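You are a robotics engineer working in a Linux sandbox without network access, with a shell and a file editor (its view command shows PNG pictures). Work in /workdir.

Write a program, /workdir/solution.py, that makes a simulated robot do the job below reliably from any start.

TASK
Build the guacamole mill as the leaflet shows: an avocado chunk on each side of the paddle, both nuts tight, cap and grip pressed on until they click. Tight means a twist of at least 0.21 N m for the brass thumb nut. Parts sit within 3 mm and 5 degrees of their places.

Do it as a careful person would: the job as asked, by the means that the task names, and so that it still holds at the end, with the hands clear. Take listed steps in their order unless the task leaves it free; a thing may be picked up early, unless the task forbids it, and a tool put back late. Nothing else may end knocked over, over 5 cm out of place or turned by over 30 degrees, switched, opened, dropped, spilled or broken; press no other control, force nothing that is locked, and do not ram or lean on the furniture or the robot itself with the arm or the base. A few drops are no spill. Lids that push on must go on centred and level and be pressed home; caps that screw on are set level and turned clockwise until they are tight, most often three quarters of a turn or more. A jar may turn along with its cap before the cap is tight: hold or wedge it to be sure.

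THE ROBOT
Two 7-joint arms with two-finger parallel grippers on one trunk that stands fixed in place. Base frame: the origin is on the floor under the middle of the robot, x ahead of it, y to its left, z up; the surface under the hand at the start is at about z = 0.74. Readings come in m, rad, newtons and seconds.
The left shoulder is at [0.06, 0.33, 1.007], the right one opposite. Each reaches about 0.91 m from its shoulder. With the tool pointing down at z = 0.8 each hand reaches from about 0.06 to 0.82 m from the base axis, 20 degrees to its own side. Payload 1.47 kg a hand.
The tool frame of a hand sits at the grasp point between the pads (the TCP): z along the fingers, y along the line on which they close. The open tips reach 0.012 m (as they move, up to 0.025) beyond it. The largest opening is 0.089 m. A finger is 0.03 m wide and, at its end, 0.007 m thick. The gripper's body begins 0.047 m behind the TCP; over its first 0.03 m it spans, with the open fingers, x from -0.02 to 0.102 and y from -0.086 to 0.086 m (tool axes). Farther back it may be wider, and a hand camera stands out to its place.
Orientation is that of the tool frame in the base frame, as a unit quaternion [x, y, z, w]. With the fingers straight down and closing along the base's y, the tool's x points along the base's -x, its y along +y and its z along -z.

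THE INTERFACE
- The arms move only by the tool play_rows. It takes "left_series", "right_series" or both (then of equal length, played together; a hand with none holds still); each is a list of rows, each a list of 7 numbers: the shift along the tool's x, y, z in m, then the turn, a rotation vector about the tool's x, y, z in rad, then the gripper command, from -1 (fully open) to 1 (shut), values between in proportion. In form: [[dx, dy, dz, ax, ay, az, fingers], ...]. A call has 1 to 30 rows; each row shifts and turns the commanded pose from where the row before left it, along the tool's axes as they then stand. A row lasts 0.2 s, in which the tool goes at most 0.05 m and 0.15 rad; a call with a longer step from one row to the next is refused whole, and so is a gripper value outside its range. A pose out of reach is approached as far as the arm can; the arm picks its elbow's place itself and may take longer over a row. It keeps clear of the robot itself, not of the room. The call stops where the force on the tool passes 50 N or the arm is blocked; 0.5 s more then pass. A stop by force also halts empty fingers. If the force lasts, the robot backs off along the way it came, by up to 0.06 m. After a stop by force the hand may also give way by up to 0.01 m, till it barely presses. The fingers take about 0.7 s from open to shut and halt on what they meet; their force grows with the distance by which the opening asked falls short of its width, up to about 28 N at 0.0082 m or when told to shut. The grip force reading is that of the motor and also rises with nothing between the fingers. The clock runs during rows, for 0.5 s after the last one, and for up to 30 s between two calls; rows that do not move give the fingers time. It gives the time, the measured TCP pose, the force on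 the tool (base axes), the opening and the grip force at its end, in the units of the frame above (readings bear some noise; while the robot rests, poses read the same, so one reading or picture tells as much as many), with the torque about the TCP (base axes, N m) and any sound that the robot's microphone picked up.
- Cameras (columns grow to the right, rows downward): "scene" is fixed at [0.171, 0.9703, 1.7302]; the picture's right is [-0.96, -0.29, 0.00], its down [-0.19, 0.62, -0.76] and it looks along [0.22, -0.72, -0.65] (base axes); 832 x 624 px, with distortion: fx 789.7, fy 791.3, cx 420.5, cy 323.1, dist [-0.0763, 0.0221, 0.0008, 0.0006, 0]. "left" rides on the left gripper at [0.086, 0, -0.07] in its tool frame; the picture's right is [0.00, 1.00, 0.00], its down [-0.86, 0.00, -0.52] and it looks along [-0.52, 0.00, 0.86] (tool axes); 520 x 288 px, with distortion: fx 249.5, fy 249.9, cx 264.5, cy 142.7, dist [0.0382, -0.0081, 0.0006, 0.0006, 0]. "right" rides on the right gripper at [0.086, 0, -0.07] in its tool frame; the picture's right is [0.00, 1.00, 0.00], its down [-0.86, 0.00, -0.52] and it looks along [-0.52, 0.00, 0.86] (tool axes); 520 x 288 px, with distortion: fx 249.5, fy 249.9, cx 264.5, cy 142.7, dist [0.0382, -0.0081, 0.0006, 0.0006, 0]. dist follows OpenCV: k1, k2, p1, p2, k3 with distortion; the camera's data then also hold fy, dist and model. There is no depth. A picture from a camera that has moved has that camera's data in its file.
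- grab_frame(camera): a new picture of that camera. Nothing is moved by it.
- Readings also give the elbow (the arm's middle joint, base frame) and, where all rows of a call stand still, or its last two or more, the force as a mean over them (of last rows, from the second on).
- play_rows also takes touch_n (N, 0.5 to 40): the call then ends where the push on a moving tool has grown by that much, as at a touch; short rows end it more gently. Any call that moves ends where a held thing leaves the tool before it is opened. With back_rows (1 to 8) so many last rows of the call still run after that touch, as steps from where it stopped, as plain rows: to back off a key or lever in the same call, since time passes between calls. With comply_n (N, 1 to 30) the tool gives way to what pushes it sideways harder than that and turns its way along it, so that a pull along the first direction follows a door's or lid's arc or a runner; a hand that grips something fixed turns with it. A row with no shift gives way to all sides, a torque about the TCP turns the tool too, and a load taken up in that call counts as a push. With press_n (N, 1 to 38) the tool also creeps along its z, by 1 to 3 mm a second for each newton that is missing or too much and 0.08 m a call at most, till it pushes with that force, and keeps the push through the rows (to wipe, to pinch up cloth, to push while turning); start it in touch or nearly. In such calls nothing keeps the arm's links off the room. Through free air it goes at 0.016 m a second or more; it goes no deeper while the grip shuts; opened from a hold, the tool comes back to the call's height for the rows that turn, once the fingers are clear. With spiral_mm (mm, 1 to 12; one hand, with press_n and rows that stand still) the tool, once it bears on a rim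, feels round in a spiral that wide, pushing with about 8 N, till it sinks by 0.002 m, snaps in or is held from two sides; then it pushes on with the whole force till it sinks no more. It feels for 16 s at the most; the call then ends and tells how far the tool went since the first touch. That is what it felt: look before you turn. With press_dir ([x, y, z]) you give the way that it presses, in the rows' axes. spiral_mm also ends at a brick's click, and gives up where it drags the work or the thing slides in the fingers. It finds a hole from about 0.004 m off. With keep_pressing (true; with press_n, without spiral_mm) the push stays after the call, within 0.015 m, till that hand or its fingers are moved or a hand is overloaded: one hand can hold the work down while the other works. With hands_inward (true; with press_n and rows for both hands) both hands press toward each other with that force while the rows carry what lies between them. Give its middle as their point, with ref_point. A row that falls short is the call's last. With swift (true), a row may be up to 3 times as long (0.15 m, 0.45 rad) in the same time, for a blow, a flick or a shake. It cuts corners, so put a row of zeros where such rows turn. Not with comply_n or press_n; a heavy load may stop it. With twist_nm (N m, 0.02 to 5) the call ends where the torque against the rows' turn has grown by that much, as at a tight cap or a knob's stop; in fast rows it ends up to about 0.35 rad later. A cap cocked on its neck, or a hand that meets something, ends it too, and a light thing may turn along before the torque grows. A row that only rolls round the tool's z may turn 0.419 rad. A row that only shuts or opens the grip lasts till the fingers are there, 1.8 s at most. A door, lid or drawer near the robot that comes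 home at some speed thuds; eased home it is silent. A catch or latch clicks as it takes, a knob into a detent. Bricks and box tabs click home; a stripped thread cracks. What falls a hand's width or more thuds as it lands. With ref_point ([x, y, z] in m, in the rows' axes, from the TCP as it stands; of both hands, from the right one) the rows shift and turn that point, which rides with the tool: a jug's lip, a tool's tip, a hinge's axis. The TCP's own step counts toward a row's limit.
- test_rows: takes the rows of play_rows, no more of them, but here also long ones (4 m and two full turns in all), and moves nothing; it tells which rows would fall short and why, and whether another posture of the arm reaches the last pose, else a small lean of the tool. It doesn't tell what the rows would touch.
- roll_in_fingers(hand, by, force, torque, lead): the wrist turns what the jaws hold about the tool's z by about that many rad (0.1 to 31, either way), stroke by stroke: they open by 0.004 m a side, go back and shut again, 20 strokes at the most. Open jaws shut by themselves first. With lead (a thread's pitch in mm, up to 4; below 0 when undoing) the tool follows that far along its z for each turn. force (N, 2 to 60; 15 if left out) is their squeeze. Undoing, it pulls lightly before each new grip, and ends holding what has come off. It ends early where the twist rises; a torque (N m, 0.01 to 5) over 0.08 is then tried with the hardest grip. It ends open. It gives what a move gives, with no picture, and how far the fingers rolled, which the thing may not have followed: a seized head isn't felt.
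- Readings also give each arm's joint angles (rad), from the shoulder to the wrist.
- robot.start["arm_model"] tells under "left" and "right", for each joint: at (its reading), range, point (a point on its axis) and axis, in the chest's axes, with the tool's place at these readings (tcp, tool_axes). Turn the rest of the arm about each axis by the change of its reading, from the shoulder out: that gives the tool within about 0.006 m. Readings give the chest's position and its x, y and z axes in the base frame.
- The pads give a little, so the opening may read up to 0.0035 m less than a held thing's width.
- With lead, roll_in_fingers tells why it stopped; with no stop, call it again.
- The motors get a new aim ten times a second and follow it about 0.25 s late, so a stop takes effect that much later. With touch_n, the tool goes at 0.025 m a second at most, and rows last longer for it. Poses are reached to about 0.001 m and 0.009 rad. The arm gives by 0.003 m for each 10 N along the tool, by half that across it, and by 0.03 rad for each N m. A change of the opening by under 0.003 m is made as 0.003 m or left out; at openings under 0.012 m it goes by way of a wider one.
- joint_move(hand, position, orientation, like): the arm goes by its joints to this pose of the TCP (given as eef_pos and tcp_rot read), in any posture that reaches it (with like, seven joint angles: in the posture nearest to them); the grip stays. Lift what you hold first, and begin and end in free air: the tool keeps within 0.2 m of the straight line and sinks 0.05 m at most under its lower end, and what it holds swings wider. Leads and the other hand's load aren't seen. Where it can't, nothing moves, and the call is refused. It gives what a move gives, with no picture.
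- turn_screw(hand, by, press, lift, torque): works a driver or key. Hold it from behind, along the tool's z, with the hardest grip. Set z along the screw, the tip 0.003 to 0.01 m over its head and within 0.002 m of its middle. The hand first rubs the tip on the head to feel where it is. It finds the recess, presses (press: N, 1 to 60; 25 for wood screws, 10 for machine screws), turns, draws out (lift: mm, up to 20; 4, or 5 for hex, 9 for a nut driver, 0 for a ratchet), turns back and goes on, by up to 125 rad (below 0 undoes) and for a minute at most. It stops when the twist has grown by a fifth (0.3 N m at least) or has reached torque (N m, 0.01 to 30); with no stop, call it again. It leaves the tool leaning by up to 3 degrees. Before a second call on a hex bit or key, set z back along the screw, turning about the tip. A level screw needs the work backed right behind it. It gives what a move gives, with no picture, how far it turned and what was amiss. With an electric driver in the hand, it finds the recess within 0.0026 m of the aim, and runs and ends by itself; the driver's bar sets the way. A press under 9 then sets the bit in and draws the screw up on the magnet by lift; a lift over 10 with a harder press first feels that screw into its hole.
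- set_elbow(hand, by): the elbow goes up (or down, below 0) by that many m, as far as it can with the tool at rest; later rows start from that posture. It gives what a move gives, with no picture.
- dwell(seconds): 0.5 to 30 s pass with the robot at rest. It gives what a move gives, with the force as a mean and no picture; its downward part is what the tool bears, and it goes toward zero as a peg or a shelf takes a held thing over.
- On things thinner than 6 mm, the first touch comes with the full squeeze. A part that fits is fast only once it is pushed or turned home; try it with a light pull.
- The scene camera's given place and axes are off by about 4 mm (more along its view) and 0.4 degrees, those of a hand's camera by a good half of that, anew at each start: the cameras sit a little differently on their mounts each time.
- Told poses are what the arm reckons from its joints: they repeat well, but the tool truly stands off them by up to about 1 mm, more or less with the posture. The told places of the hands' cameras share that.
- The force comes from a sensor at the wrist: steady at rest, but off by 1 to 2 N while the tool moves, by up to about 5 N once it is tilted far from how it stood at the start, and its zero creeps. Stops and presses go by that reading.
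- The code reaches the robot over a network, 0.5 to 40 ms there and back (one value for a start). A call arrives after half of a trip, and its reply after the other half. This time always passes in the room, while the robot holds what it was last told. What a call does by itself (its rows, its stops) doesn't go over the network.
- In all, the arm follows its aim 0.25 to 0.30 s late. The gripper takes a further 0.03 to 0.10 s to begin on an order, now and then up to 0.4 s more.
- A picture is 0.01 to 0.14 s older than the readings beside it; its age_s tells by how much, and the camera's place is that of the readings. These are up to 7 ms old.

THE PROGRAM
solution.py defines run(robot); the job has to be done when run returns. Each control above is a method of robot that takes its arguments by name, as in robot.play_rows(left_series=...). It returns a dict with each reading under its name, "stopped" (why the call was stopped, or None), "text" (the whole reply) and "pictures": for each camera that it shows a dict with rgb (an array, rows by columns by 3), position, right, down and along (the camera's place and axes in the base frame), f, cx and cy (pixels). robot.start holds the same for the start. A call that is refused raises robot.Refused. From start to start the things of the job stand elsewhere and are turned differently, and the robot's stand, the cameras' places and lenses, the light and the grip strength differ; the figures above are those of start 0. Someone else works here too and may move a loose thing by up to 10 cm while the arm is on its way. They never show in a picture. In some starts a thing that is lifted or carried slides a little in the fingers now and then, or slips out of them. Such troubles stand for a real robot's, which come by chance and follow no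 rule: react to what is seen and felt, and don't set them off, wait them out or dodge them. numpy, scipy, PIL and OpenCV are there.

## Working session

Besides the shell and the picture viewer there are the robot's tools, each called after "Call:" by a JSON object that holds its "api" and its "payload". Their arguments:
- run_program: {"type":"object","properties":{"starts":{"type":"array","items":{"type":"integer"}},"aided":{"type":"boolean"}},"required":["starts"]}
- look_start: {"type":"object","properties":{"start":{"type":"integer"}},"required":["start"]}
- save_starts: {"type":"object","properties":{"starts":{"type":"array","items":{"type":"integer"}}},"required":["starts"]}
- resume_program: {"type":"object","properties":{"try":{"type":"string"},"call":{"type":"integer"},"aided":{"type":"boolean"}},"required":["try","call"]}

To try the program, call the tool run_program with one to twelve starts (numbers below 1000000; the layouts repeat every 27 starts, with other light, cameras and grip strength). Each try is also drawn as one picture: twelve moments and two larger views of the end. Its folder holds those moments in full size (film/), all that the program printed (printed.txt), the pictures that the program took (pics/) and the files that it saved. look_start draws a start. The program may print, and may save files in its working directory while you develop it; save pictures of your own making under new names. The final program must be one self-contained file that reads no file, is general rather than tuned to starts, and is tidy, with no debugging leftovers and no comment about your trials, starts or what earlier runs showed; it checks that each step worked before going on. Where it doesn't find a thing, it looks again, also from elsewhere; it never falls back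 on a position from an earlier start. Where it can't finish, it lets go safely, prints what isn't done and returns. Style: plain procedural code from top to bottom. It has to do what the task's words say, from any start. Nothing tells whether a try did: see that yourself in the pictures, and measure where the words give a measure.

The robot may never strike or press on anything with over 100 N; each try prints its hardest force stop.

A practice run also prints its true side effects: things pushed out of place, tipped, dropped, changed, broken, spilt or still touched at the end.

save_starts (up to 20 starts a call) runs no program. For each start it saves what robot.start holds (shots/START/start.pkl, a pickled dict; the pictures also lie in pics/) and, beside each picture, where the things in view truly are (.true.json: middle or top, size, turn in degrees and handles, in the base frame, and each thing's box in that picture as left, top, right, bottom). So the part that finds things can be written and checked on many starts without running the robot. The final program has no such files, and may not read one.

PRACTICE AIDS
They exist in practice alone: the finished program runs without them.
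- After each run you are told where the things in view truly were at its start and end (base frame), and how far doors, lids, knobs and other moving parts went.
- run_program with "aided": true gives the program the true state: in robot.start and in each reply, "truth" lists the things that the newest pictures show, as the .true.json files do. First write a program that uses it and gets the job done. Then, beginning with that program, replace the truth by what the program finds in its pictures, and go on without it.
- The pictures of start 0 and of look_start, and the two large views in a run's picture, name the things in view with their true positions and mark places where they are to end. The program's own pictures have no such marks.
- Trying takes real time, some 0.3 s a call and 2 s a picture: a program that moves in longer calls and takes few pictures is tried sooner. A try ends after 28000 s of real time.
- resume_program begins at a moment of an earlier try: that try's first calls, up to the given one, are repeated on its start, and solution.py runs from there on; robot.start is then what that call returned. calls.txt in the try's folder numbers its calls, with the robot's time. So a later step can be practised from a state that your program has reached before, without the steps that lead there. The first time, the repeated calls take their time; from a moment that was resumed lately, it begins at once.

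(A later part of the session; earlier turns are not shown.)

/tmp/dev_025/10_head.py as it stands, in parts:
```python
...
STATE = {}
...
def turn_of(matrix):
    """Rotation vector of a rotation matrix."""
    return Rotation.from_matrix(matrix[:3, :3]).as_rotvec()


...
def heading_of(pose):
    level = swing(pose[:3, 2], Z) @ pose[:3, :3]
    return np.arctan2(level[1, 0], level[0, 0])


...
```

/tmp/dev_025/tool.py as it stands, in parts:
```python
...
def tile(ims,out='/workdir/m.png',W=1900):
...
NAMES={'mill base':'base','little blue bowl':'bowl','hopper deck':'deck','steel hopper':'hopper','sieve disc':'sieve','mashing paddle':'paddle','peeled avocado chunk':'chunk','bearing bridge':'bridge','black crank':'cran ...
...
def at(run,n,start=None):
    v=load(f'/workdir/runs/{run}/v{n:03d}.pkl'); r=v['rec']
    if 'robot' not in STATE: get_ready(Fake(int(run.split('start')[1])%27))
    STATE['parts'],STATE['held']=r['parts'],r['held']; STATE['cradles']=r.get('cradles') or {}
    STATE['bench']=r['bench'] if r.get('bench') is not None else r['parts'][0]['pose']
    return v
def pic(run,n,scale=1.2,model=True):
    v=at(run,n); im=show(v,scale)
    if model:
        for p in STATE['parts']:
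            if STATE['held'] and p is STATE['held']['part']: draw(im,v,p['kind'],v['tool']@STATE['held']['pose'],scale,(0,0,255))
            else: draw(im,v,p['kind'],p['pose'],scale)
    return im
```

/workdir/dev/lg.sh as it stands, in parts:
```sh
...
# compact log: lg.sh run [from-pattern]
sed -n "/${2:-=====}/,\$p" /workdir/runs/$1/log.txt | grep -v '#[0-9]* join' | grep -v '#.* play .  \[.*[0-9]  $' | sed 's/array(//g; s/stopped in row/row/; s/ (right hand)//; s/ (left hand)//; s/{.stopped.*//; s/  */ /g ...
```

```bash
cd /workdir; grep -n '=====\|SETBACK\| plan \| aside ' runs/025_start113/log.txt | cut -c1-150; echo; grep -n '=====\|SETBACK\| plan \| aside ' runs/025_start93/log.txt | cut -c1-150
```

```text
37:  32.9 ===== long spacer checkpoint 17 real 65199
42:  45.1 plan right 1.33 0.041999999999999996 tool lean 0
85:  90.8 ===== long spacer checkpoint 50 real 65328
92:  94.6 ===== long spacer checkpoint 53 real 65336
98: 102.1 plan right 1.33 0.041999999999999996 tool lean 0
144: 143.1 SETBACK the long spacer does not go into its place
159: 162.1 ===== long spacer checkpoint 97 real 65544
163: 165.3 plan right 2.33 0.041999999999999996 tool lean 0
207: 220.2 ===== long spacer checkpoint 130 real 65702
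215: 223.6 ===== bowl checkpoint 133 real 65709
221: 228.7 plan right 0.95 0.027999999999999997 tool lean 15
252: 260.9 ===== bowl checkpoint 159 real 65799
260: 266.5 ===== deck checkpoint 163 real 65810
264: 268.1 aside bridge right 2.77 0.041999999999999996
289: 302.5 ===== deck checkpoint 184 real 65889
294: 307.8 plan left 1.17 0.039 tool lean 0
333: 356.1 ===== deck checkpoint 216 real 65998
338: 359.4 ===== hopper checkpoint 218 real 66005
342: 363.7 plan left 0.83 0.027 tool lean 12
373: 396.6 ===== hopper checkpoint 242 real 66094
379: 399.5 ===== sieve checkpoint 244 real 66099
385: 406.7 plan left 2.65 0.044 tool lean 0
395: 425.1 SETBACK the fingers did not close on the sieve as they should
398: 425.1 ===== sieve checkpoint 258 real 66150
406: 430.8 plan left 3.65 0.044 tool lean 0
447: 482.1 ===== sieve checkpoint 291 real 66296
453: 484.6 ===== paddle checkpoint 293 real 66301
458: 490.3 plan right 0.47 0.032 tool lean 0
497: 532.0 ===== paddle checkpoint 324 real 66408
504: 534.5 ===== chunk checkpoint 327 real 66413
508: 536.5 plan right 5.72 0.064 tool lean 13
539: 568.0 ===== chunk checkpoint 351 real 66483
548: 572.7 ===== chunk checkpoint 355 real 66490
554: 579.8 plan right 7.3 0.054000000000000006 tool lean 13
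591: 615.0 ===== chunk checkpoint 385 real 66574
601: 621.0 ===== short spacer checkpoint 389 real 66583
607: 625.7 plan right 0.98 0.041999999999999996 tool lean 0
639: 660.4 ===== short spacer checkpoint 415 real 66658
646: 662.8 ===== short spacer checkpoint 417 real 66662
650: 667.6 plan right 2.41 0.041999999999999996 tool lean 15
682: 704.3 ===== short spacer checkpoint 441 real 66747
690: 706.7 ===== bridge checkpoint 443 real 66751
696: 711.9 plan right 0.97 0.052 tool lean 0
780: 849.1 SETBACK the bridge does not go into its place
795: 865.2 ===== bridge checkpoint 570 real 67287
799: 868.3 plan right 1.97 0.052 tool lean 0
893:1012.6 SETBACK the bridge does not go into its place
908:1029.0 ===== bridge checkpoint 702 real 67726
912:1032.1 plan right 2.53 0.052 tool lean 15
1043:1258.2 SETBACK the bridge does not go into its place
1058:1273.9 ===== bridge checkpoint 898 real 68509
1062:1276.8 plan right 2.82 0.052 tool lean 15
1170:1449.7 SETBACK the bridge does not go into its place
1185:1466.8 ===== bridge checkpoint 1055 real 69050
1189:1470.2 plan right 2.97 0.052 tool lean 0
1288:1629.3 SETBACK the bridge does not go into its place
1303:1646.5 ===== bridge checkpoint 1198 real 69689
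1307:1649.5 plan right 3.53 0.052 tool lean 15
1333:1676.4 SETBACK the bridge does not sit in the fingers as it should
1347:1689.5 ===== bridge checkpoint 1230 real 69774
1351:1692.4 plan right 3.82 0.052 tool lean 15
1445:1836.8 SETBACK the bridge does not go into its place

37:  30.5 ===== long spacer checkpoint 17 real 65196
42:  43.0 plan right 1.34 0.041999999999999996 tool lean 0
80:  87.3 ===== long spacer checkpoint 48 real 65319
86:  89.7 ===== long spacer checkpoint 50 real 65324
92:  95.8 plan right 1.33 0.041999999999999996 tool lean 0
123: 131.0 ===== long spacer checkpoint 76 real 65430
131: 134.5 ===== bowl checkpoint 79 real 65439
137: 139.5 plan right 0.93 0.027999999999999997 tool lean 15
168: 170.7 ===== bowl checkpoint 105 real 65529
176: 175.2 ===== deck checkpoint 109 real 65539
180: 177.0 aside bridge right 4.49 0.041999999999999996
205: 210.2 ===== deck checkpoint 130 real 65624
210: 215.4 aside cap left 1.96 0.040999999999999995
237: 249.1 ===== deck checkpoint 154 real 65716
241: 251.5 plan left 1.11 0.039 tool lean 0
280: 296.7 ===== deck checkpoint 185 real 65822
285: 300.8 ===== hopper checkpoint 187 real 65829
289: 303.6 plan left 0.66 0.027 tool lean 5
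302: 317.4 SETBACK no clear route for the left hand
314: 327.2 ===== hopper checkpoint 208 real 65892
318: 329.4 plan left 1.04 0.027 tool lean 13
336: 350.7 SETBACK no clear route for the left hand
348: 360.3 ===== hopper checkpoint 233 real 65966
352: 364.5 plan left 1.67 0.027 tool lean 6
369: 385.7 SETBACK no clear route for the left hand
381: 395.5 ===== hopper checkpoint 257 real 66044
385: 397.7 plan left 2.08 0.027 tool lean 13
403: 420.8 SETBACK no clear route for the left hand
415: 430.8 ===== hopper checkpoint 282 real 66120
419: 435.0 plan left 2.17 0.027 tool lean 17
437: 455.7 SETBACK no clear route for the left hand
451: 470.9 ===== hopper checkpoint 309 real 66214
455: 473.0 plan left 2.29 0.027 tool lean 18
489: 510.3 ===== hopper checkpoint 335 real 66311
495: 513.2 ===== sieve checkpoint 337 real 66317
499: 517.3 plan left 2.65 0.044 tool lean 0
530: 557.0 ===== sieve checkpoint 361 real 66423
536: 559.6 ===== paddle checkpoint 363 real 66428
541: 565.4 plan right 0.45 0.032 tool lean 0
579: 604.3 ===== paddle checkpoint 393 real 66514
586: 606.9 ===== chunk checkpoint 396 real 66519
590: 610.6 plan right 6.75 0.054000000000000006 tool lean 13
621: 641.4 ===== chunk checkpoint 420 real 66585
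630: 646.1 ===== chunk checkpoint 424 real 66592
635: 649.0 plan right 7.51 0.054000000000000006 tool lean 13
666: 680.2 ===== chunk checkpoint 449 real 66657
676: 687.1 ===== short spacer checkpoint 453 real 66667
682: 691.6 plan right 0.98 0.041999999999999996 tool lean 0
712: 724.6 ===== short spacer checkpoint 478 real 66743
719: 726.5 ===== short spacer checkpoint 480 real 66746
724: 730.3 plan right 3.19 0.041999999999999996 tool lean 30
763: 770.2 ===== short spacer checkpoint 509 real 66854
773: 774.9 ===== bridge checkpoint 513 real 66866
778: 777.9 plan right 0.81 0.052 tool lean 0
833: 838.0 ===== bridge checkpoint 560 real 67072
839: 841.3 ===== nut checkpoint 562 real 67077
846: 847.8 plan right 2.07 0.051000000000000004 tool lean 0
888:1026.5 ===== nut checkpoint 595 real 67492
895:1028.5 ===== nut checkpoint 597 real 67495
903:1036.1 plan right 2.39 0.051000000000000004 tool lean 0
944:1215.3 ===== nut checkpoint 630 real 67870
952:1217.2 ===== crank checkpoint 632 real 67874
956:1219.2 plan right 0.98 0.046 tool lean 0
987:1251.9 ===== crank checkpoint 656 real 67947
993:1255.1 ===== cap checkpoint 658 real 67953
999:1260.7 plan left 3.16 0.040999999999999995 tool lean 15
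1034:1295.0 ===== cap checkpoint 686 real 68046
1041:1296.9 ===== grip checkpoint 688 real 68050
1050:1305.5 plan right 4.83 0.048 tool lean 29
1085:1339.6 ===== grip checkpoint 717 real 68132
1106:1367.1 ===== crank checkpoint 734 real 68189
1114:1372.5 ===== grip checkpoint 738 real 68198
```

```bash
cd /workdir; sed -n '690,800p' runs/025_start113/log.txt | sed 's/array(//g; s/stopped in row/row/; s/ (right hand)//; s/  */ /g' | cut -c1-175; echo; sed -n '773,838p' runs/025_start93/log.txt | sed 's/array(//g; s/stopped in row/row/; s/ (right hand)//; s/  */ /g' | cut -c1-175
```

```text
 706.7 ===== bridge checkpoint 443 real 66751
 708.0 #444 play r [ 0.4243 -0.0509 1.0487] F [-0.4, 0.1, 0.8] T [0.0, 0.01, -0.03] w 0.028 0.1 
 710.4 #445 join r [ 0.6623 -0.4487 1.0328] F [-0.2, 0.3, 0.6] T [-0.05, 0.03, -0.05] w 0.028 0.0 
 711.9 #446 play r [ 0.6617 -0.4482 0.9331] F [-0.7, 0.2, 1.0] T [-0.03, -0.02, -0.03] w 0.028 0.1 
 711.9 #447 look right
 711.9 close look bridge [(0.89, [ 0.6982, -0.4473, 0.7469]), 0)]
 711.9 plan right 0.97 0.052 tool lean 0
 715.4 #448 join r [ 0.6982 -0.447 0.8275] F [-0.1, 0.4, 0.2] T [-0.06, -0.02, -0.02] w 0.028 0.1 
 716.6 #449 play r [ 0.6981 -0.4471 0.8275] F [-0.1, 0.4, 0.2] T [-0.06, -0.03, -0.02] w 0.052 0.0 
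 716.6 #450 look right
 716.6 hover bridge 0.84 [ 0.0006 -0.0007 -0.0001] 0
 717.7 #451 play r [ 0.6991 -0.4485 0.8119] F [-0.3, 0.4, 0.0] T [-0.06, -0.06, -0.03] w 0.052 0.1 
 719.6 #452 play r {'touch_n': 4} [ 0.6982 -0.4478 0.786 ] F [-0.1, 0.0, -0.2] T [-0.01, -0.03, -0.02] w 0.052 0.0 
 721.6 #453 play r {'touch_n': 4} [ 0.6984 -0.448 0.7663] F [-0.1, 0.1, -0.1] T [-0.01, -0.02, -0.03] w 0.052 0.0 
 722.8 #454 play r [ 0.6984 -0.448 0.7665] F [0.1, 0.1, 0.0] T [-0.02, -0.01, -0.02] w 0.03 27.8 
 722.8 #455 look right
 722.8 in hand 0.45 [-0.001 -0. -0.0001] [-0.0048 -0.2799 -0.2429]
 724.2 #456 play r [ 0.6992 -0.448 0.7785] F [-0.2, 0.2, -0.4] T [-0.05, -0.04, -0.03] w 0.03 27.2 
 725.6 #457 play r [ 0.6989 -0.4477 0.8269] F [0.0, -0.2, -0.6] T [0.02, -0.01, -0.03] w 0.03 28.4 
 727.0 #458 play r [ 0.6986 -0.4481 0.8763] F [-0.4, -0.2, -0.6] T [0.01, -0.08, -0.03] w 0.03 27.8 
 730.5 #459 join r [ 0.4621 -0.051 1.0459] F [0.1, 0.1, -0.7] T [-0.01, 0.0, -0.02] w 0.03 27.8 
 731.3 #460 play r [ 0.4631 -0.0514 1.0219] F [-0.1, 0.0, -0.2] T [-0.01, -0.03, -0.04] w 0.03 28.1 
 731.3 #461 look right
 731.3 in hand 0.51 [-0. 0. -0.0005] [-0.0001 -0.3206 -0.2857]
 731.3 in hand 0.51 [ 0.0003 0. -0.0011] [-0.0045 -0.1068 -0.2829]
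 732.5 #462 play r [ 0.4629 -0.0514 1.0141] F [-0.1, 0.0, -0.6] T [-0.01, -0.04, -0.02] w 0.03 27.3 
 733.5 #463 play r [ 0.4629 -0.0524 1.0107] F [-0.4, -0.2, -0.3] T [0.02, -0.05, -0.03] w 0.03 28.2 
 733.5 line [-0. -0.0008 0.0637] [-0.3462 0.0742 0.09 ]
 734.3 #464 play r [ 0.463 -0.0521 1.009 ] F [-0.1, -0.3, -0.4] T [0.04, -0.02, -0.02] w 0.03 28.0 
 734.3 line [ 0.0003 -0.0003 0.062 ] [ 0.2301 -0.4837 0.0879]
 735.2 #465 play r [ 0.4628 -0.0505 1.0075] F [-0.4, -0.1, -0.3] T [0.0, -0.06, -0.02] w 0.03 27.8 
 735.2 line [-0.0001 0.0013 0.0605] [ 0.1399 0.0839 -0.3961]
 738.6 #466 play r {'touch_n': 4} [ 0.4628 -0.0506 0.9899] F [-0.4, 0.0, -0.4] T [0.0, -0.06, -0.02] w 0.03 28.2 
 738.6 height 0.0429 [-0.0001 0.0012]
 739.6 #467 play r [ 0.463 -0.052 0.9874] F [-0.3, -0.3, -0.3] T [0.04, -0.06, -0.02] w 0.03 27.3 
 739.6 line [ 0.0001 -0.0004 0.0404] [-0.3462 0.0742 0.09 ]
 740.4 #468 play r [ 0.4632 -0.0518 0.9863] F [0.0, 0.0, -0.5] T [0.0, -0.01, -0.02] w 0.03 27.7 
 740.4 line [ 0.0003 -0. 0.0393] [0.1399 0.0821 0.09 ]
 741.4 #469 play r [ 0.4621 -0.0516 0.9835] F [-0.4, 0.0, -0.4] T [-0.01, -0.07, -0.02] w 0.03 28.1 
 741.4 line [-0.0008 0.0002 0.0365] [0.1399 0.0821 0.09 ]
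 742.9 #470 play r {'touch_n': 4} [ 0.463 -0.051 0.9827] F [-0.6, 0.0, 0.7] T [0.0, -0.09, -0.02] w 0.03 28.2 row 4: TOUCH {'stopped in row 4 (right hand)': "the force on the 
 742.9 height 0.0357 [0.0001 0.0008]
 744.4 #471 play r {'touch_n': 4} [ 0.4632 -0.0514 0.9827] F [-0.6, -0.3, 0.7] T [0.06, -0.08, -0.03] w 0.03 27.5 row 4: TOUCH {'stopped in row 4 (right hand)': "the force on 
 744.4 height 0.0357 [0.0003 0.0005]
 745.7 #472 play r [ 0.4638 -0.0503 0.9823] F [-0.2, 0.2, 7.0] T [0.02, -0.03, -0.02] w 0.03 27.4 
 751.4 #477 play r [ 0.4628 -0.0518 0.9844] F [0.0, -0.4, -0.6] T [0.06, -0.01, -0.03] w 0.03 27.5 
 755.4 feel [-0.05 0.55 7.725] [-0.0075 0.0025 0.01 ] [-0. -0.0044 0. ]
 756.2 #482 play r [ 0.4626 -0.0531 0.9843] F [-0.2, -0.2, -0.4] T [0.03, -0.04, -0.03] w 0.03 28.0 
 757.8 #483 play r {'touch_n': 4} [ 0.4634 -0.0519 0.9827] F [-0.6, 0.1, 0.8] T [0.0, -0.08, -0.02] w 0.03 27.9 row 5: TOUCH {'stopped in row 5 (right hand)': "the force on th
 757.8 height 0.0357 [ 0.0005 -0.0003]
 759.2 #484 play r [ 0.4634 -0.0521 0.9825] F [-0.5, 0.0, 6.2] T [0.06, -0.06, -0.03] w 0.03 28.0 
 764.8 #489 play r [ 0.4622 -0.0523 0.9846] F [-0.5, -0.2, -0.6] T [0.02, -0.07, -0.03] w 0.03 27.8 
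 768.9 feel [0.1 0.375 6.575] [0.015 0.02 0.0025] [-0.0034 -0.0005 0. ]
 769.7 #494 play r [ 0.4613 -0.0523 0.9842] F [-0.4, -0.2, -0.5] T [0.02, -0.06, -0.04] w 0.03 28.2 
 771.2 #495 play r {'touch_n': 4} [ 0.4618 -0.052 0.9828] F [-0.1, 0.0, 0.6] T [0.01, -0.02, -0.03] w 0.03 27.9 row 5: TOUCH {'stopped in row 5 (right hand)': "the force on th
 771.2 height 0.0358 [-0.0011 -0.0004]
 776.0 #496 play r {'touch_n': 12} [ 0.4627 -0.0519 0.9824] F [-0.3, 0.2, 6.8] T [0.06, -0.05, -0.03] w 0.03 27.9 
 777.3 #497 play r {'touch_n': 4} [ 0.4629 -0.0521 0.9825] F [-0.5, -0.2, 1.7] T [0.06, -0.08, -0.03] w 0.03 27.7 row 3: TOUCH {'stopped in row 3 (right hand)': "the force on 
 777.3 height 0.0355 [ 0.0001 -0.0004]
 778.7 #498 play r [ 0.463 -0.0521 0.9824] F [-0.3, 0.5, 7.6] T [0.0, -0.06, -0.02] w 0.03 27.9 
 784.3 #503 play r [ 0.4618 -0.0528 0.9831] F [-0.2, 0.2, -0.4] T [-0.03, -0.04, -0.03] w 0.03 27.8 
 788.4 feel [-0.1 0.4 8.175] [ 0.005 -0.0275 0. ] [ 0.0036 -0.002 0. ]
 789.2 #508 play r [ 0.4628 -0.0528 0.9836] F [-0.5, 0.0, -0.3] T [0.0, -0.09, -0.03] w 0.03 28.0 
 790.8 #509 play r {'touch_n': 4} [ 0.4631 -0.0524 0.9827] F [0.0, 0.1, 0.6] T [0.0, 0.0, -0.02] w 0.03 27.4 row 4: TOUCH {'stopped in row 4 (right hand)': "the force on the t
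 790.8 height 0.0357 [ 0.0001 -0.0007]
 792.2 #510 play r [ 0.4635 -0.0521 0.9825] F [-0.1, -0.2, 7.8] T [0.06, -0.03, -0.02] w 0.03 28.4 
 797.8 #515 play r [ 0.4627 -0.0533 0.9831] F [-0.1, -0.3, -0.3] T [0.03, -0.03, -0.03] w 0.03 28.3 
 801.9 feel [0.125 0.175 8. ] [0.0575 0.03 0.01 ] [-0.004 0.0053 0. ]
 802.6 #520 play r [ 0.4614 -0.0525 0.9848] F [-0.1, -0.2, -0.1] T [0.02, -0.01, -0.03] w 0.03 27.5 
 804.2 #521 play r {'touch_n': 4} [ 0.4626 -0.052 0.9828] F [-0.4, -0.3, 0.6] T [0.05, -0.07, -0.02] w 0.03 28.0 row 5: TOUCH {'stopped in row 5 (right hand)': "the force on t
 804.2 height 0.0358 [-0.0004 -0.0003]
 805.6 #522 play r [ 0.4624 -0.052 0.9826] F [-0.3, -0.3, 6.6] T [0.08, -0.06, -0.03] w 0.03 27.7 
 811.2 #527 play r [ 0.462 -0.0522 0.9846] F [-0.5, -0.3, -0.3] T [0.04, -0.09, -0.03] w 0.03 27.8 
 815.3 feel [0.325 0.05 7.575] [ 0.0475 0.015 -0.005 ] [-0.003 0.0048 0. ]
 816.1 #532 play r [ 0.462 -0.0513 0.984 ] F [-0.5, -0.4, -0.2] T [0.05, -0.08, -0.03] w 0.03 28.1 
 817.7 #533 play r {'touch_n': 4} [ 0.4621 -0.0514 0.9827] F [-0.6, -0.2, 1.2] T [0.04, -0.1, -0.03] w 0.03 27.8 row 5: TOUCH {'stopped in row 5 (right hand)': "the force on t
 817.7 height 0.0357 [-0.0009 0.0003]
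 822.5 #534 play r {'touch_n': 12} [ 0.4621 -0.0506 0.9824] F [-0.5, 0.0, 6.9] T [0.07, -0.11, -0.02] w 0.03 27.9 
 823.9 #535 play r {'touch_n': 4} [ 0.4622 -0.0517 0.9826] F [-0.5, -0.2, 1.3] T [0.05, -0.08, -0.02] w 0.03 28.4 row 3: TOUCH {'stopped in row 3 (right hand)': "the force on 
 823.9 height 0.0356 [-0.0005 0.0002]
 825.3 #536 play r [ 0.4621 -0.0506 0.9825] F [-0.5, 0.1, 7.8] T [0.06, -0.1, -0.02] w 0.03 28.1 
 830.9 #541 play r [ 0.4616 -0.0515 0.9831] F [-0.7, -0.2, -0.4] T [0.02, -0.12, -0.02] w 0.03 28.0 
 835.0 feel [0.3 0.2 8.275] [0.0575 0.0325 0.0075] [-0.005 0.0048 0. ]
 835.8 #546 play r [ 0.4616 -0.0516 0.9837] F [-0.8, -0.1, -0.4] T [0.0, -0.13, -0.03] w 0.03 27.7 
 837.2 #547 play r {'touch_n': 4} [ 0.4611 -0.0507 0.9827] F [-0.8, -0.2, 1.5] T [0.01, -0.14, -0.02] w 0.03 28.0 row 4: TOUCH {'stopped in row 4 (right hand)': "the force on 
 837.2 height 0.0357 [-0.0018 0.001 ]
 838.6 #548 play r [ 0.4623 -0.0504 0.9826] F [-0.9, -0.5, 7.7] T [0.03, -0.19, -0.02] w 0.03 27.8 
 844.2 #553 play r [ 0.4611 -0.0508 0.9841] F [-0.9, 0.1, 0.0] T [-0.02, -0.13, -0.03] w 0.03 28.9 
 848.3 feel [-0.15 -0.275 7.85 ] [ 0.03 -0.0975 0. ] [0.013 0.0035 0. ]
 849.1 #558 play r [ 0.462 -0.051 0.9838] F [-0.6, -0.1, -0.2] T [0.01, -0.1, -0.02] w 0.03 27.6 
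 849.1 SETBACK the bridge does not go into its place
 849.1 #559 look right
 849.1 #560 look left
 851.7 #561 play r {'touch_n': 6} [ 0.4614 -0.0514 1.0221] F [-0.8, -0.2, -0.2] T [0.03, -0.12, -0.02] w 0.03 28.3 
 851.7 #562 look right
 851.7 in hand 0.52 [-0. -0. -0.0001] [-0.0001 0.199 0.2958]
 851.7 in hand 0.53 [ 0.0002 -0. -0.0005] [-0.0038 0.3656 0.3028]
 852.9 #563 play r [ 0.4621 -0.0512 1.047 ] F [-1.1, 0.2, 0.3] T [-0.03, -0.17, -0.02] w 0.03 28.2 
 856.3 #564 join r [ 0.6986 -0.4472 0.8773] F [-0.5, 0.2, 0.0] T [-0.03, -0.09, -0.02] w 0.03 27.8 
 857.3 #565 play r [ 0.6993 -0.447 0.8273] F [-0.9, -0.4, 0.4] T [0.06, -0.16, -0.02] w 0.03 28.4 
 858.9 #566 play r [ 0.6991 -0.4468 0.792 ] F [-0.7, -0.1, 0.3] T [0.01, -0.11, -0.02] w 0.03 27.7 
 861.4 #567 play r {'touch_n': 4} [ 0.6988 -0.447 0.7668] F [-0.8, -0.2, 1.7] T [0.17, -0.08, 0.0] w 0.03 27.6 
 862.4 #568 play r [ 0.6987 -0.447 0.7667] F [-1.0, -0.2, 0.5] T [0.03, -0.16, -0.02] w 0.0376 0.1 
 864.0 #569 play r [ 0.6986 -0.4472 0.7867] F [-0.7, -0.2, 0.1] T [0.02, -0.12, -0.03] w 0.0376 0.0 
 865.2 #570 play r [ 0.6994 -0.447 0.8263] F [-0.6, -0.1, 0.6] T [0.01, -0.09, -0.01] w 0.0376 0.0 
 865.2 ===== bridge checkpoint 570 real 67287
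 868.3 #571 join r [ 0.6617 -0.448 0.9326] F [-0.9, -0.1, 0.8] T [0.01, -0.05, -0.01] w 0.0376 0.1 
 868.3 #572 look right
 868.3 close look bridge [(0.88, [ 0.6977, -0.446 , 0.7468]), 0)]
 868.3 plan right 1.97 0.052 tool lean 0
 870.6 #573 play r [ 0.6608 -0.4483 1.0326] F [-0.9, -0.1, 1.0] T [0.02, -0.05, -0.02] w 0.0376 0.1 

 774.9 ===== bridge checkpoint 513 real 66866
 777.1 #514 join r [ 0.5097 -0.3581 0.97 ] F [-0.1, 0.3, 0.0] T [-0.03, -0.01, -0.02] w 0.0276 0.0 
 777.9 #515 play r [ 0.5092 -0.3582 0.9449] F [0.1, 0.1, -0.3] T [-0.02, 0.0, -0.01] w 0.0276 0.1 
 777.9 #516 look right
 777.9 close look bridge [(0.93, [ 0.5475, -0.3571, 0.759 ]), 0)]
 777.9 plan right 0.81 0.052 tool lean 0
 780.0 #517 join r [ 0.5475 -0.3565 0.839 ] F [-0.5, 0.5, -0.3] T [-0.07, -0.08, -0.01] w 0.0276 0.0 
 781.0 #518 play r [ 0.5473 -0.357 0.8396] F [-0.2, 0.3, 0.1] T [-0.06, -0.04, -0.01] w 0.0515 0.1 
 781.0 #519 look right
 781.0 hover bridge 1.0 [ 0.0001 -0.0007 0. ] 0
 782.0 #520 play r [ 0.5475 -0.3574 0.8244] F [0.0, 0.4, 0.1] T [-0.06, 0.0, -0.01] w 0.0515 0.0 
 784.0 #521 play r {'touch_n': 4} [ 0.5473 -0.3579 0.7987] F [0.0, 0.3, 0.1] T [-0.06, -0.01, -0.01] w 0.0515 0.1 
 785.9 #522 play r {'touch_n': 4} [ 0.5478 -0.3577 0.7788] F [-0.3, 0.5, 0.1] T [-0.1, -0.04, -0.01] w 0.0515 0.1 
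 787.6 #523 play r [ 0.5476 -0.3577 0.7786] F [0.5, 0.2, 0.1] T [-0.06, 0.0, -0.01] w 0.0301 28.1 
 787.6 #524 look right
 787.6 in hand 0.9 [-0.0016 -0.0001 0.0002] [-0.0073 -0.0319 0.1185]
 789.0 #525 play r [ 0.547 -0.358 0.7912] F [-0.1, 0.2, -0.5] T [-0.05, -0.01, -0.02] w 0.0301 27.6 
 790.4 #526 play r [ 0.5473 -0.3577 0.8393] F [-0.2, 0.3, -0.7] T [-0.06, -0.03, -0.02] w 0.0301 28.0 
 792.1 #527 play r [ 0.5469 -0.3574 0.9386] F [0.0, 0.5, -0.3] T [-0.09, 0.0, -0.02] w 0.0301 28.1 
 794.9 #528 join r [ 0.565 -0.1016 1.0475] F [-0.1, 0.0, -0.6] T [-0.03, -0.02, -0.02] w 0.0301 27.6 
 796.5 #529 play r [ 0.565 -0.1006 1.0234] F [0.0, 0.2, -0.5] T [-0.04, -0.01, -0.01] w 0.0301 27.9 
 796.5 #530 look right
 796.5 in hand 0.67 [-0.0002 0. -0.0002] [ 0.005 0.1908 -0.0688]
 796.5 in hand 0.7 [-0.0004 0. 0.0001] [ 0.0066 0.0938 -0.0737]
 797.6 #531 play r [ 0.5642 -0.1009 1.015 ] F [0.0, 0.3, -0.5] T [-0.07, 0.0, -0.01] w 0.0301 28.0 
 798.6 #532 play r [ 0.5655 -0.1014 1.0116] F [-0.3, 0.2, -0.5] T [-0.04, -0.05, -0.01] w 0.0301 27.7 
 798.6 line [ 0.001 -0.0003 0.0639] [ 0.0222 -0.0784 -0.0769]
 800.4 #533 play r [ 0.5643 -0.1009 1.009 ] F [0.0, 0.4, -0.6] T [-0.08, 0.0, -0.01] w 0.0301 27.4 
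 800.4 line [-0.0003 0.0001 0.0613] [-0.1406 0.2465 0.4086]
 801.1 #534 play r [ 0.5642 -0.1008 1.0077] F [-0.4, 0.3, -0.4] T [-0.06, -0.07, -0.01] w 0.0301 27.4 
 801.1 line [-0.0002 0.0003 0.06 ] [ 0.1034 -0.1593 -0.0767]
 804.5 #535 play r {'touch_n': 4} [ 0.5644 -0.101 0.9909] F [-0.1, 0.1, -0.3] T [-0.02, -0.02, -0.01] w 0.0301 27.7 
 804.5 height 0.0432 [-0. 0.0001]
 805.4 #536 play r [ 0.5644 -0.1009 0.9883] F [-0.1, 0.0, -0.3] T [-0.02, -0.02, -0.01] w 0.0301 27.4 
 805.4 line [-0. 0.0002 0.0406] [ 0.1034 -0.1593 -0.0767]
 806.2 #537 play r [ 0.5645 -0.101 0.9868] F [0.1, 0.4, -0.1] T [-0.07, 0.01, -0.01] w 0.0301 27.7 
 806.2 line [-0.0002 0. 0.0391] [-0.1409 0.4075 -0.078 ]
 807.1 #538 play r [ 0.5647 -0.101 0.985 ] F [-0.2, 0.2, -0.4] T [-0.04, -0.03, -0.01] w 0.0301 27.7 
 807.1 line [0.0002 0.0001 0.0373] [ 0.0222 -0.0784 -0.0769]
 808.9 #539 play r {'touch_n': 4} [ 0.5651 -0.1008 0.9826] F [-0.1, 0.3, 0.6] T [-0.06, -0.01, -0.01] w 0.0301 27.9 row 5: TOUCH {'stopped in row 5 (right hand)': "the force o
 808.9 height 0.0349 [0.0006 0.0003]
 810.4 #540 play r {'touch_n': 4} [ 0.5648 -0.1015 0.9823] F [0.0, 0.4, 0.8] T [-0.06, 0.01, -0.01] w 0.0301 28.1 row 3: TOUCH {'stopped in row 3 (right hand)': "the force on 
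 810.4 height 0.0346 [ 0.0004 -0.0003]
 811.8 #541 play r [ 0.565 -0.1007 0.9822] F [-0.1, 0.5, 6.5] T [0.01, -0.03, -0.01] w 0.0301 27.8 
 817.3 #546 play r [ 0.5639 -0.1014 0.984 ] F [-0.3, 0.2, -0.6] T [-0.04, -0.05, -0.01] w 0.0301 27.9 
 821.4 feel [0.1 0.45 6.875] [0.035 0. 0. ] [-0.0005 0.0016 0. ]
 822.1 #551 play r [ 0.5634 -0.1005 0.984 ] F [-0.4, 0.2, -0.3] T [-0.05, -0.06, -0.01] w 0.0301 27.6 
 823.5 #552 play r {'touch_n': 4} [ 0.5637 -0.1002 0.9789] F [-0.2, 0.3, -0.3] T [-0.06, -0.03, -0.01] w 0.0301 27.7 
 823.5 height 0.0312 [-0.0007 0.0009]
 824.2 #553 play r [ 0.5637 -0.1002 0.9792] F [-0.4, 0.2, -0.3] T [-0.05, -0.06, -0.01] w 0.0301 27.9 
 826.8 #554 play r {'touch_n': 4} [ 0.5644 -0.0998 0.962 ] F [-0.2, 0.8, 0.5] T [0.01, -0.05, 0.02] w 0.0301 27.6 row 10: TOUCH {'stopped in row 10 (right hand)': "the force o
 826.8 height 0.0143 [0. 0.0014]
 827.8 #555 play r {'touch_n': 4} [ 0.5642 -0.0998 0.962 ] F [-0.2, 0.5, 0.6] T [-0.01, -0.05, -0.01] w 0.0301 27.9 row 3: TOUCH {'stopped in row 3 (right hand)': "the force o
 827.8 height 0.0143 [-0.0001 0.0014]
 832.5 #556 play r {'touch_n': 12} [ 0.564 -0.0996 0.9546] F [2.0, 1.9, -1.3] T [-0.03, -0.09, 0.02] w 0.0301 27.4 
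 834.3 #557 play r {'touch_n': 4} [ 0.5644 -0.0998 0.9477] F [-0.8, 2.5, 1.4] T [0.02, -0.03, -0.01] w 0.0301 27.6 
 834.3 height 0.0 [-0.0001 0.0014]
 835.3 #558 play r [ 0.5639 -0.1011 0.9466] F [0.1, -0.1, 0.3] T [0.0, 0.01, -0.01] w 0.0375 0.0 
 836.8 #559 play r [ 0.5642 -0.1008 0.9663] F [-0.3, 0.1, 0.0] T [-0.02, -0.06, -0.01] w 0.0375 0.1 
 838.0 #560 play r [ 0.5644 -0.1006 1.0222] F [-0.4, -0.1, 0.0] T [0.0, -0.07, -0.02] w 0.0375 0.1 
 838.0 ===== bridge checkpoint 560 real 67072
 841.3 #561 join r [ 0.5272 -0.0983 1.0563] F [-0.1, -0.1, -0.2] T [0.0, -0.03, 0.01] w 0.0375 0.0 
 841.3 #562 look right
 841.3 measure bridge 0.8 [ 0.5642 -0.0994 0.9211] [-0.0002 -0.0013 0.0001] 0.3
 841.3 measure paddle 0.99 [ 0.565 -0.0996 0.8501] [ 0.0007 0.0012 -0. ] -0.1
 841.3 off bridge 0.0008 0.0
```

```bash
cd /workdir; cat > /tmp/a1.py <<'E'
exec(open('/workdir/dev/tool.py').read())
run='025_start113'
for n in (442,461,559,562):
    v=at(run,n)
    print(n,[(t['name'][:12],np.round(t['centre'],4).tolist(),t['yaw'],t['tilt']) for t in v['rec']['truth'] if NAMES.get(t['name']) in ('base','paddle','bridge','sieve','deck','chunk','hopper')])
    print('   model',[(p['kind'],p['pose'][:3,3].round(4).tolist(),round(np.degrees(heading_of(p['pose'])),1)) for p in STATE['parts'] if p['kind'] in ('base','paddle','sieve','deck')])
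    if STATE['held']: print('   held',(v['tool']@STATE['held']['pose'])[:3,3],np.degrees(turn_of(v['tool']@STATE['held']['pose'])))
tile([pic(run,n,1.8) for n in (442,461,559,562)])
E
python3 /tmp/a1.py; grep -n 'height' runs/025_start113/log.txt | awk 'NR>30' | cut -c1-60 | awk '{printf "%s ",$4}'
```

```text
0.0112 0.0013 0.0429 0.0357 0.0357 0.0357 0.0358 0.0355 0.0357 0.0358 0.0357 0.0356 0.0357 0.0426 0.0319 0.0314 0.0313 0.0312 0.0314 0.0314 0.0312 0.0315 0.0316 0.0313 [-0.0001 [0.0002 [0.0004 [0.0008 [0.0016 [0.0012 [0.0012 [0.0019 [0.0028 [0.0028 [0.0011 [0.0004 [0.0003 [-0.0002 [0.0011 [0.0015 [0.0011 [0.0012 [0.0008 [0.0013 [0.0009 [0.0003 [0.001 [0.0006 [ [-0.0003 [-0.0004 [-0.0004 [-0.0005 [-0.0002 [ [-0.0004 [-0.0006 [-0.0004 [ [-0.0003 [0.0005 [-0. [-0.0011 [0.0008 [ [-0.0004 [-0.0015 [-0.0008 [-0.0002 [-0.0009 [-0.0007 [-0.0003 [ [-0. [-0.0001 [-0.0002 [-0.0002 [-0.0004 [-0.0003 [-0.0003 [-0.0005 [-0.0008 [-0.0015 [-0.0011 [-0.0017 Traceback (most recent call last):
  File "/tmp/a1.py", line 4, in <module>
    v=at(run,n)
  File "<string>", line 113, in at
  File "<string>", line 37, in load
FileNotFoundError: [Errno 2] No such file or directory: '/workdir/runs/025_start113/v442.pkl'
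```

View /workdir/m.png

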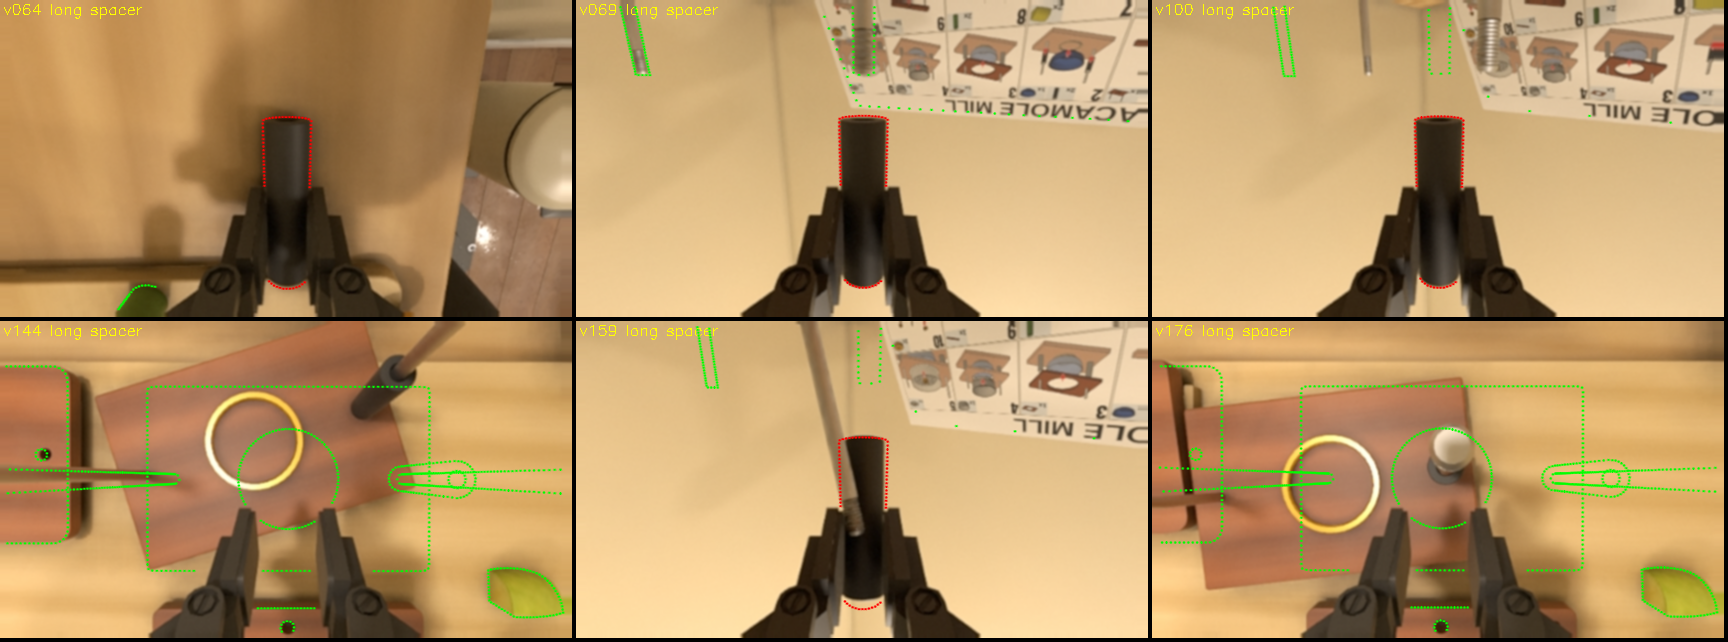

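```bash
cd /workdir; ls runs/025_start113/v4[3-9]*.pkl runs/025_start113/v[5-9]*.pkl | xargs -n1 basename | tr '\n' ' '; sed -i 's/442,461/443,461/g' /tmp/a1.py; python3 /tmp/a1.py; awk 'NR>690' runs/025_start113/log.txt | grep  'height\|SETB\|in hand' | cut -c1-70 | awk '/height/{printf "%s ",$2=="height"?$3:$2; next}{print}'
```

```text
v432.pkl v443.pkl v447.pkl v450.pkl v455.pkl v461.pkl v559.pkl v560.pkl v562.pkl v572.pkl v576.pkl v580.pkl v585.pkl v591.pkl v691.pkl v692.pkl v694.pkl v704.pkl v708.pkl v712.pkl v717.pkl v723.pkl v887.pkl v888.pkl v890.pkl v900.pkl v904.pkl v908.pkl v913.pkl v919.pkl 443 [('mill base', [0.463, -0.05, 0.852], -89.0, 0), ('hopper deck', [0.463, -0.051, 0.855], -89.0, 0), ('steel hopper', [0.463, -0.05, 0.876], 100.0, 0), ('sieve disc', [0.464, -0.049, 0.856], -112.0, 0), ('mashing padd', [0.464, -0.049, 0.914], -89.0, 0), ('peeled avoca', [0.49, -0.049, 0.864], -89.0, 0), ('peeled avoca', [0.433, -0.05, 0.864], 88.0, 0), ('bearing brid', [0.7, -0.447, 0.747], 90.0, 0)]
   model [('base', [0.4617, -0.0511, 0.7515], np.float64(1.3)), ('deck', [0.462, -0.0517, 0.8485], np.float64(-178.7)), ('sieve', [0.463, -0.0506, 0.8453], np.float64(-43.7)), ('paddle', [0.4627, -0.0503, 0.8488], np.float64(1.4))]
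461 [('mill base', [0.463, -0.05, 0.852], -89.0, 0), ('hopper deck', [0.463, -0.051, 0.855], -89.0, 0), ('steel hopper', [0.463, -0.05, 0.876], 100.0, 0), ('sieve disc', [0.464, -0.049, 0.856], -112.0, 0), ('mashing padd', [0.464, -0.049, 0.914], -89.0, 0), ('peeled avoca', [0.49, -0.049, 0.864], -89.0, 0), ('peeled avoca', [0.433, -0.05, 0.864], 88.0, 0), ('bearing brid', [0.464, -0.052, 1.002], -89.0, 1)]
   model [('base', [0.4618, -0.0513, 0.7514], np.float64(1.3)), ('deck', [0.4621, -0.0519, 0.8484], np.float64(-178.7)), ('sieve', [0.4631, -0.0508, 0.8453], np.float64(-43.7)), ('paddle', [0.4628, -0.0504, 0.8487], np.float64(1.4))]
   held [ 0.4626 -0.0506  0.995 ] [-0.0271 -0.0408  0.9825]
559 [('mill base', [0.463, -0.05, 0.852], -89.0, 0), ('hopper deck', [0.463, -0.051, 0.855], -89.0, 0), ('steel hopper', [0.463, -0.05, 0.876], 99.0, 0), ('sieve disc', [0.464, -0.05, 0.856], -112.0, 0), ('mashing padd', [0.464, -0.05, 0.914], -89.0, 0), ('peeled avoca', [0.49, -0.05, 0.864], -89.0, 0), ('peeled avoca', [0.433, -0.05, 0.864], 88.0, 0), ('bearing brid', [0.462, -0.051, 0.964], -89.0, 1)]
   model [('base', [0.4618, -0.0513, 0.7514], np.float64(1.3)), ('deck', [0.4621, -0.0519, 0.8484], np.float64(-178.7)), ('sieve', [0.4631, -0.0508, 0.8453], np.float64(-43.7)), ('paddle', [0.4628, -0.0504, 0.8487], np.float64(1.4))]
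   held [ 0.4616 -0.05    0.9566] [-0.0451  0.0009  1.2936]
562 [('mill base', [0.463, -0.05, 0.852], -89.0, 0), ('hopper deck', [0.463, -0.051, 0.855], -89.0, 0), ('steel hopper', [0.463, -0.05, 0.876], 99.0, 0), ('sieve disc', [0.464, -0.05, 0.856], -112.0, 0), ('mashing padd', [0.464, -0.05, 0.914], -89.0, 0), ('peeled avoca', [0.49, -0.05, 0.864], -89.0, 0), ('peeled avoca', [0.433, -0.05, 0.864], 88.0, 0), ('bearing brid', [0.462, -0.052, 1.002], -89.0, 1)]
   model [('base', [0.4618, -0.0513, 0.7514], np.float64(1.3)), ('deck', [0.4621, -0.0519, 0.8484], np.float64(-178.7)), ('sieve', [0.4631, -0.0508, 0.8453], np.float64(-43.7)), ('paddle', [0.4628, -0.0504, 0.8487], np.float64(1.4))]
   held [ 0.461  -0.0504  0.9947] [-0.0579  0.0091  1.2921]
 722.8 in hand 0.45 [-0.001  -0.     -0.0001] [-0.0048 -0.2799 -0.2429
 731.3 in hand 0.51 [-0.      0.     -0.0005] [-0.0001 -0.3206 -0.2857
 731.3 in hand 0.51 [ 0.0003  0.     -0.0011] [-0.0045 -0.1068 -0.2829
0.0429 0.0357 0.0357 0.0357 0.0358 0.0355 0.0357 0.0358 0.0357 0.0356 0.0357  849.1 SETBACK the bridge does not go into its place
 851.7 in hand 0.52 [-0.     -0.     -0.0001] [-0.0001  0.199   0.2958
 851.7 in hand 0.53 [ 0.0002 -0.     -0.0005] [-0.0038  0.3656  0.3028
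 884.9 in hand 0.46 [-0.0016 -0.     -0.0001] [-0.0106 -0.2312  0.0365
 893.5 in hand 0.52 [ 0.     -0.     -0.0004] [ 0.0068 -0.3388  0.0291
 893.5 in hand 0.54 [ 0.0004  0.     -0.0011] [ 0.0037 -0.2017  0.0272
0.0426 0.0319 0.0314 0.0313 0.0312 0.0314 0.0314 0.0312 0.0315 0.0316 0.0313 0.0313 1012.6 SETBACK the bridge does not go into its place
1015.5 in hand 0.54 [ 0.0001  0.     -0.0002] [-0.0055 -0.4336 -0.1015
1015.5 in hand 0.56 [ 0.0004  0.     -0.0007] [-0.0029 -0.3441 -0.1047
1050.9 in hand 0.88 [-0.0031  0.     -0.0003] [0.0354 0.0161 0.0022]
1058.9 in hand 0.43 [-0.0001  0.      0.    ] [-0.0075  0.5933  0.1402
1058.9 in hand 0.38 [-0.0002 -0.      0.0001] [-0.0062  0.631   0.143 
0.0584 0.0584 0.0482 0.0484 0.0482 0.048 0.0482 0.0483 0.0483 0.0433 0.0366 0.0366 0.0363 0.0364 0.0364 0.0364 0.0363 0.0363 0.0363 0.0365 1258.2 SETBACK the bridge does not go into its place
1260.8 in hand 0.16 [ 0. -0.  0.] [-0.0001 -0.0929  0.0028]
1260.8 in hand 0.17 [ 0.0002 -0.      0.    ] [-0.0002 -0.8902  0.0053
1293.3 in hand 0.33 [-0.  0. -0.] [ 0.001  -0.2485 -0.0064]
1302.4 in hand 0.57 [-0.0004 -0.     -0.0007] [-0.0364 -0.2971 -0.005 
1302.4 in hand 0.58 [-0.0007 -0.     -0.0002] [-0.0383 -0.6633 -0.0085
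0.0431 0.0356 0.0355 0.0355 0.0313 0.031 0.031 0.0309 0.0311 0.031 0.031 0.031 0.0311 0.0311 0.031 1449.7 SETBACK the bridge does not go into its place
1452.5 in hand 0.61 [ 0.0001 -0.      0.    ] [-0.0275 -0.3113 -0.1183
1452.5 in hand 0.62 [ 0.0001 -0.      0.0003] [-0.0155 -1.1761 -0.0421
1488.5 in hand 0.43 [-0.0014 -0.0001 -0.0001] [-0.0131 -0.2568 -0.092 
1497.0 in hand 0.54 [ 0.     -0.     -0.0004] [ 0.0022 -0.2477  0.0217
1497.0 in hand 0.53 [ 0.0005  0.     -0.0011] [ 0.0025 -0.0959  0.0117
0.048 0.048 0.0423 0.0363 0.0364 0.0363 0.0361 0.0361 0.036 0.0362 0.0362 0.0361 0.0363 1629.3 SETBACK the bridge does not go into its place
1632.0 in hand 0.53 [ 0.0001  0.     -0.0001] [-0.0024 -0.0204  0.0044
1632.0 in hand 0.54 [ 0.0005  0.     -0.0007] [0.0008 0.1569 0.0049]
1668.1 in hand 0.88 [-0.0024  0.     -0.0002] [ 0.0428 -0.028  -0.0024
1676.4 in hand 0.13 [ 0. -0. -0.] [-0.0001 -0.0736  0.0008]
1676.4 in hand 0.13 [ 0.0002 -0.     -0.    ] [-0.0002 -0.771   0.0015
1676.4 SETBACK the bridge does not sit in the fingers as it should
1676.4 in hand 0.4 [-0.0001 -0.     -0.    ] [-0.0019  0.5578 -0.0582]
1676.4 in hand 0.2 [-0.0002 -0.      0.    ] [0.0037 0.5247 0.0617]
1708.9 in hand 0.35 [ 0.0001  0.     -0.    ] [ 0.0042 -0.224   0.0461
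1718.0 in hand 0.56 [-0.0004 -0.0001 -0.001 ] [-0.0477 -0.3546  0.0105
1718.0 in hand 0.59 [-0.0007 -0.0001 -0.0006] [-0.0465 -0.5568 -0.0285
0.0421 0.0321 0.0314 0.0314 0.0313 0.0313 0.0313 0.0313 0.0312 0.0311 0.0311 0.0312 1836.8 SETBACK the bridge does not go into its place
1839.7 in hand 0.62 [-0.0001  0.     -0.    ] [-0.0266 -0.2276 -0.0692
1839.7 in hand 0.62 [-0.0002  0.      0.0005] [-0.0336 -1.1308 -0.0836
```

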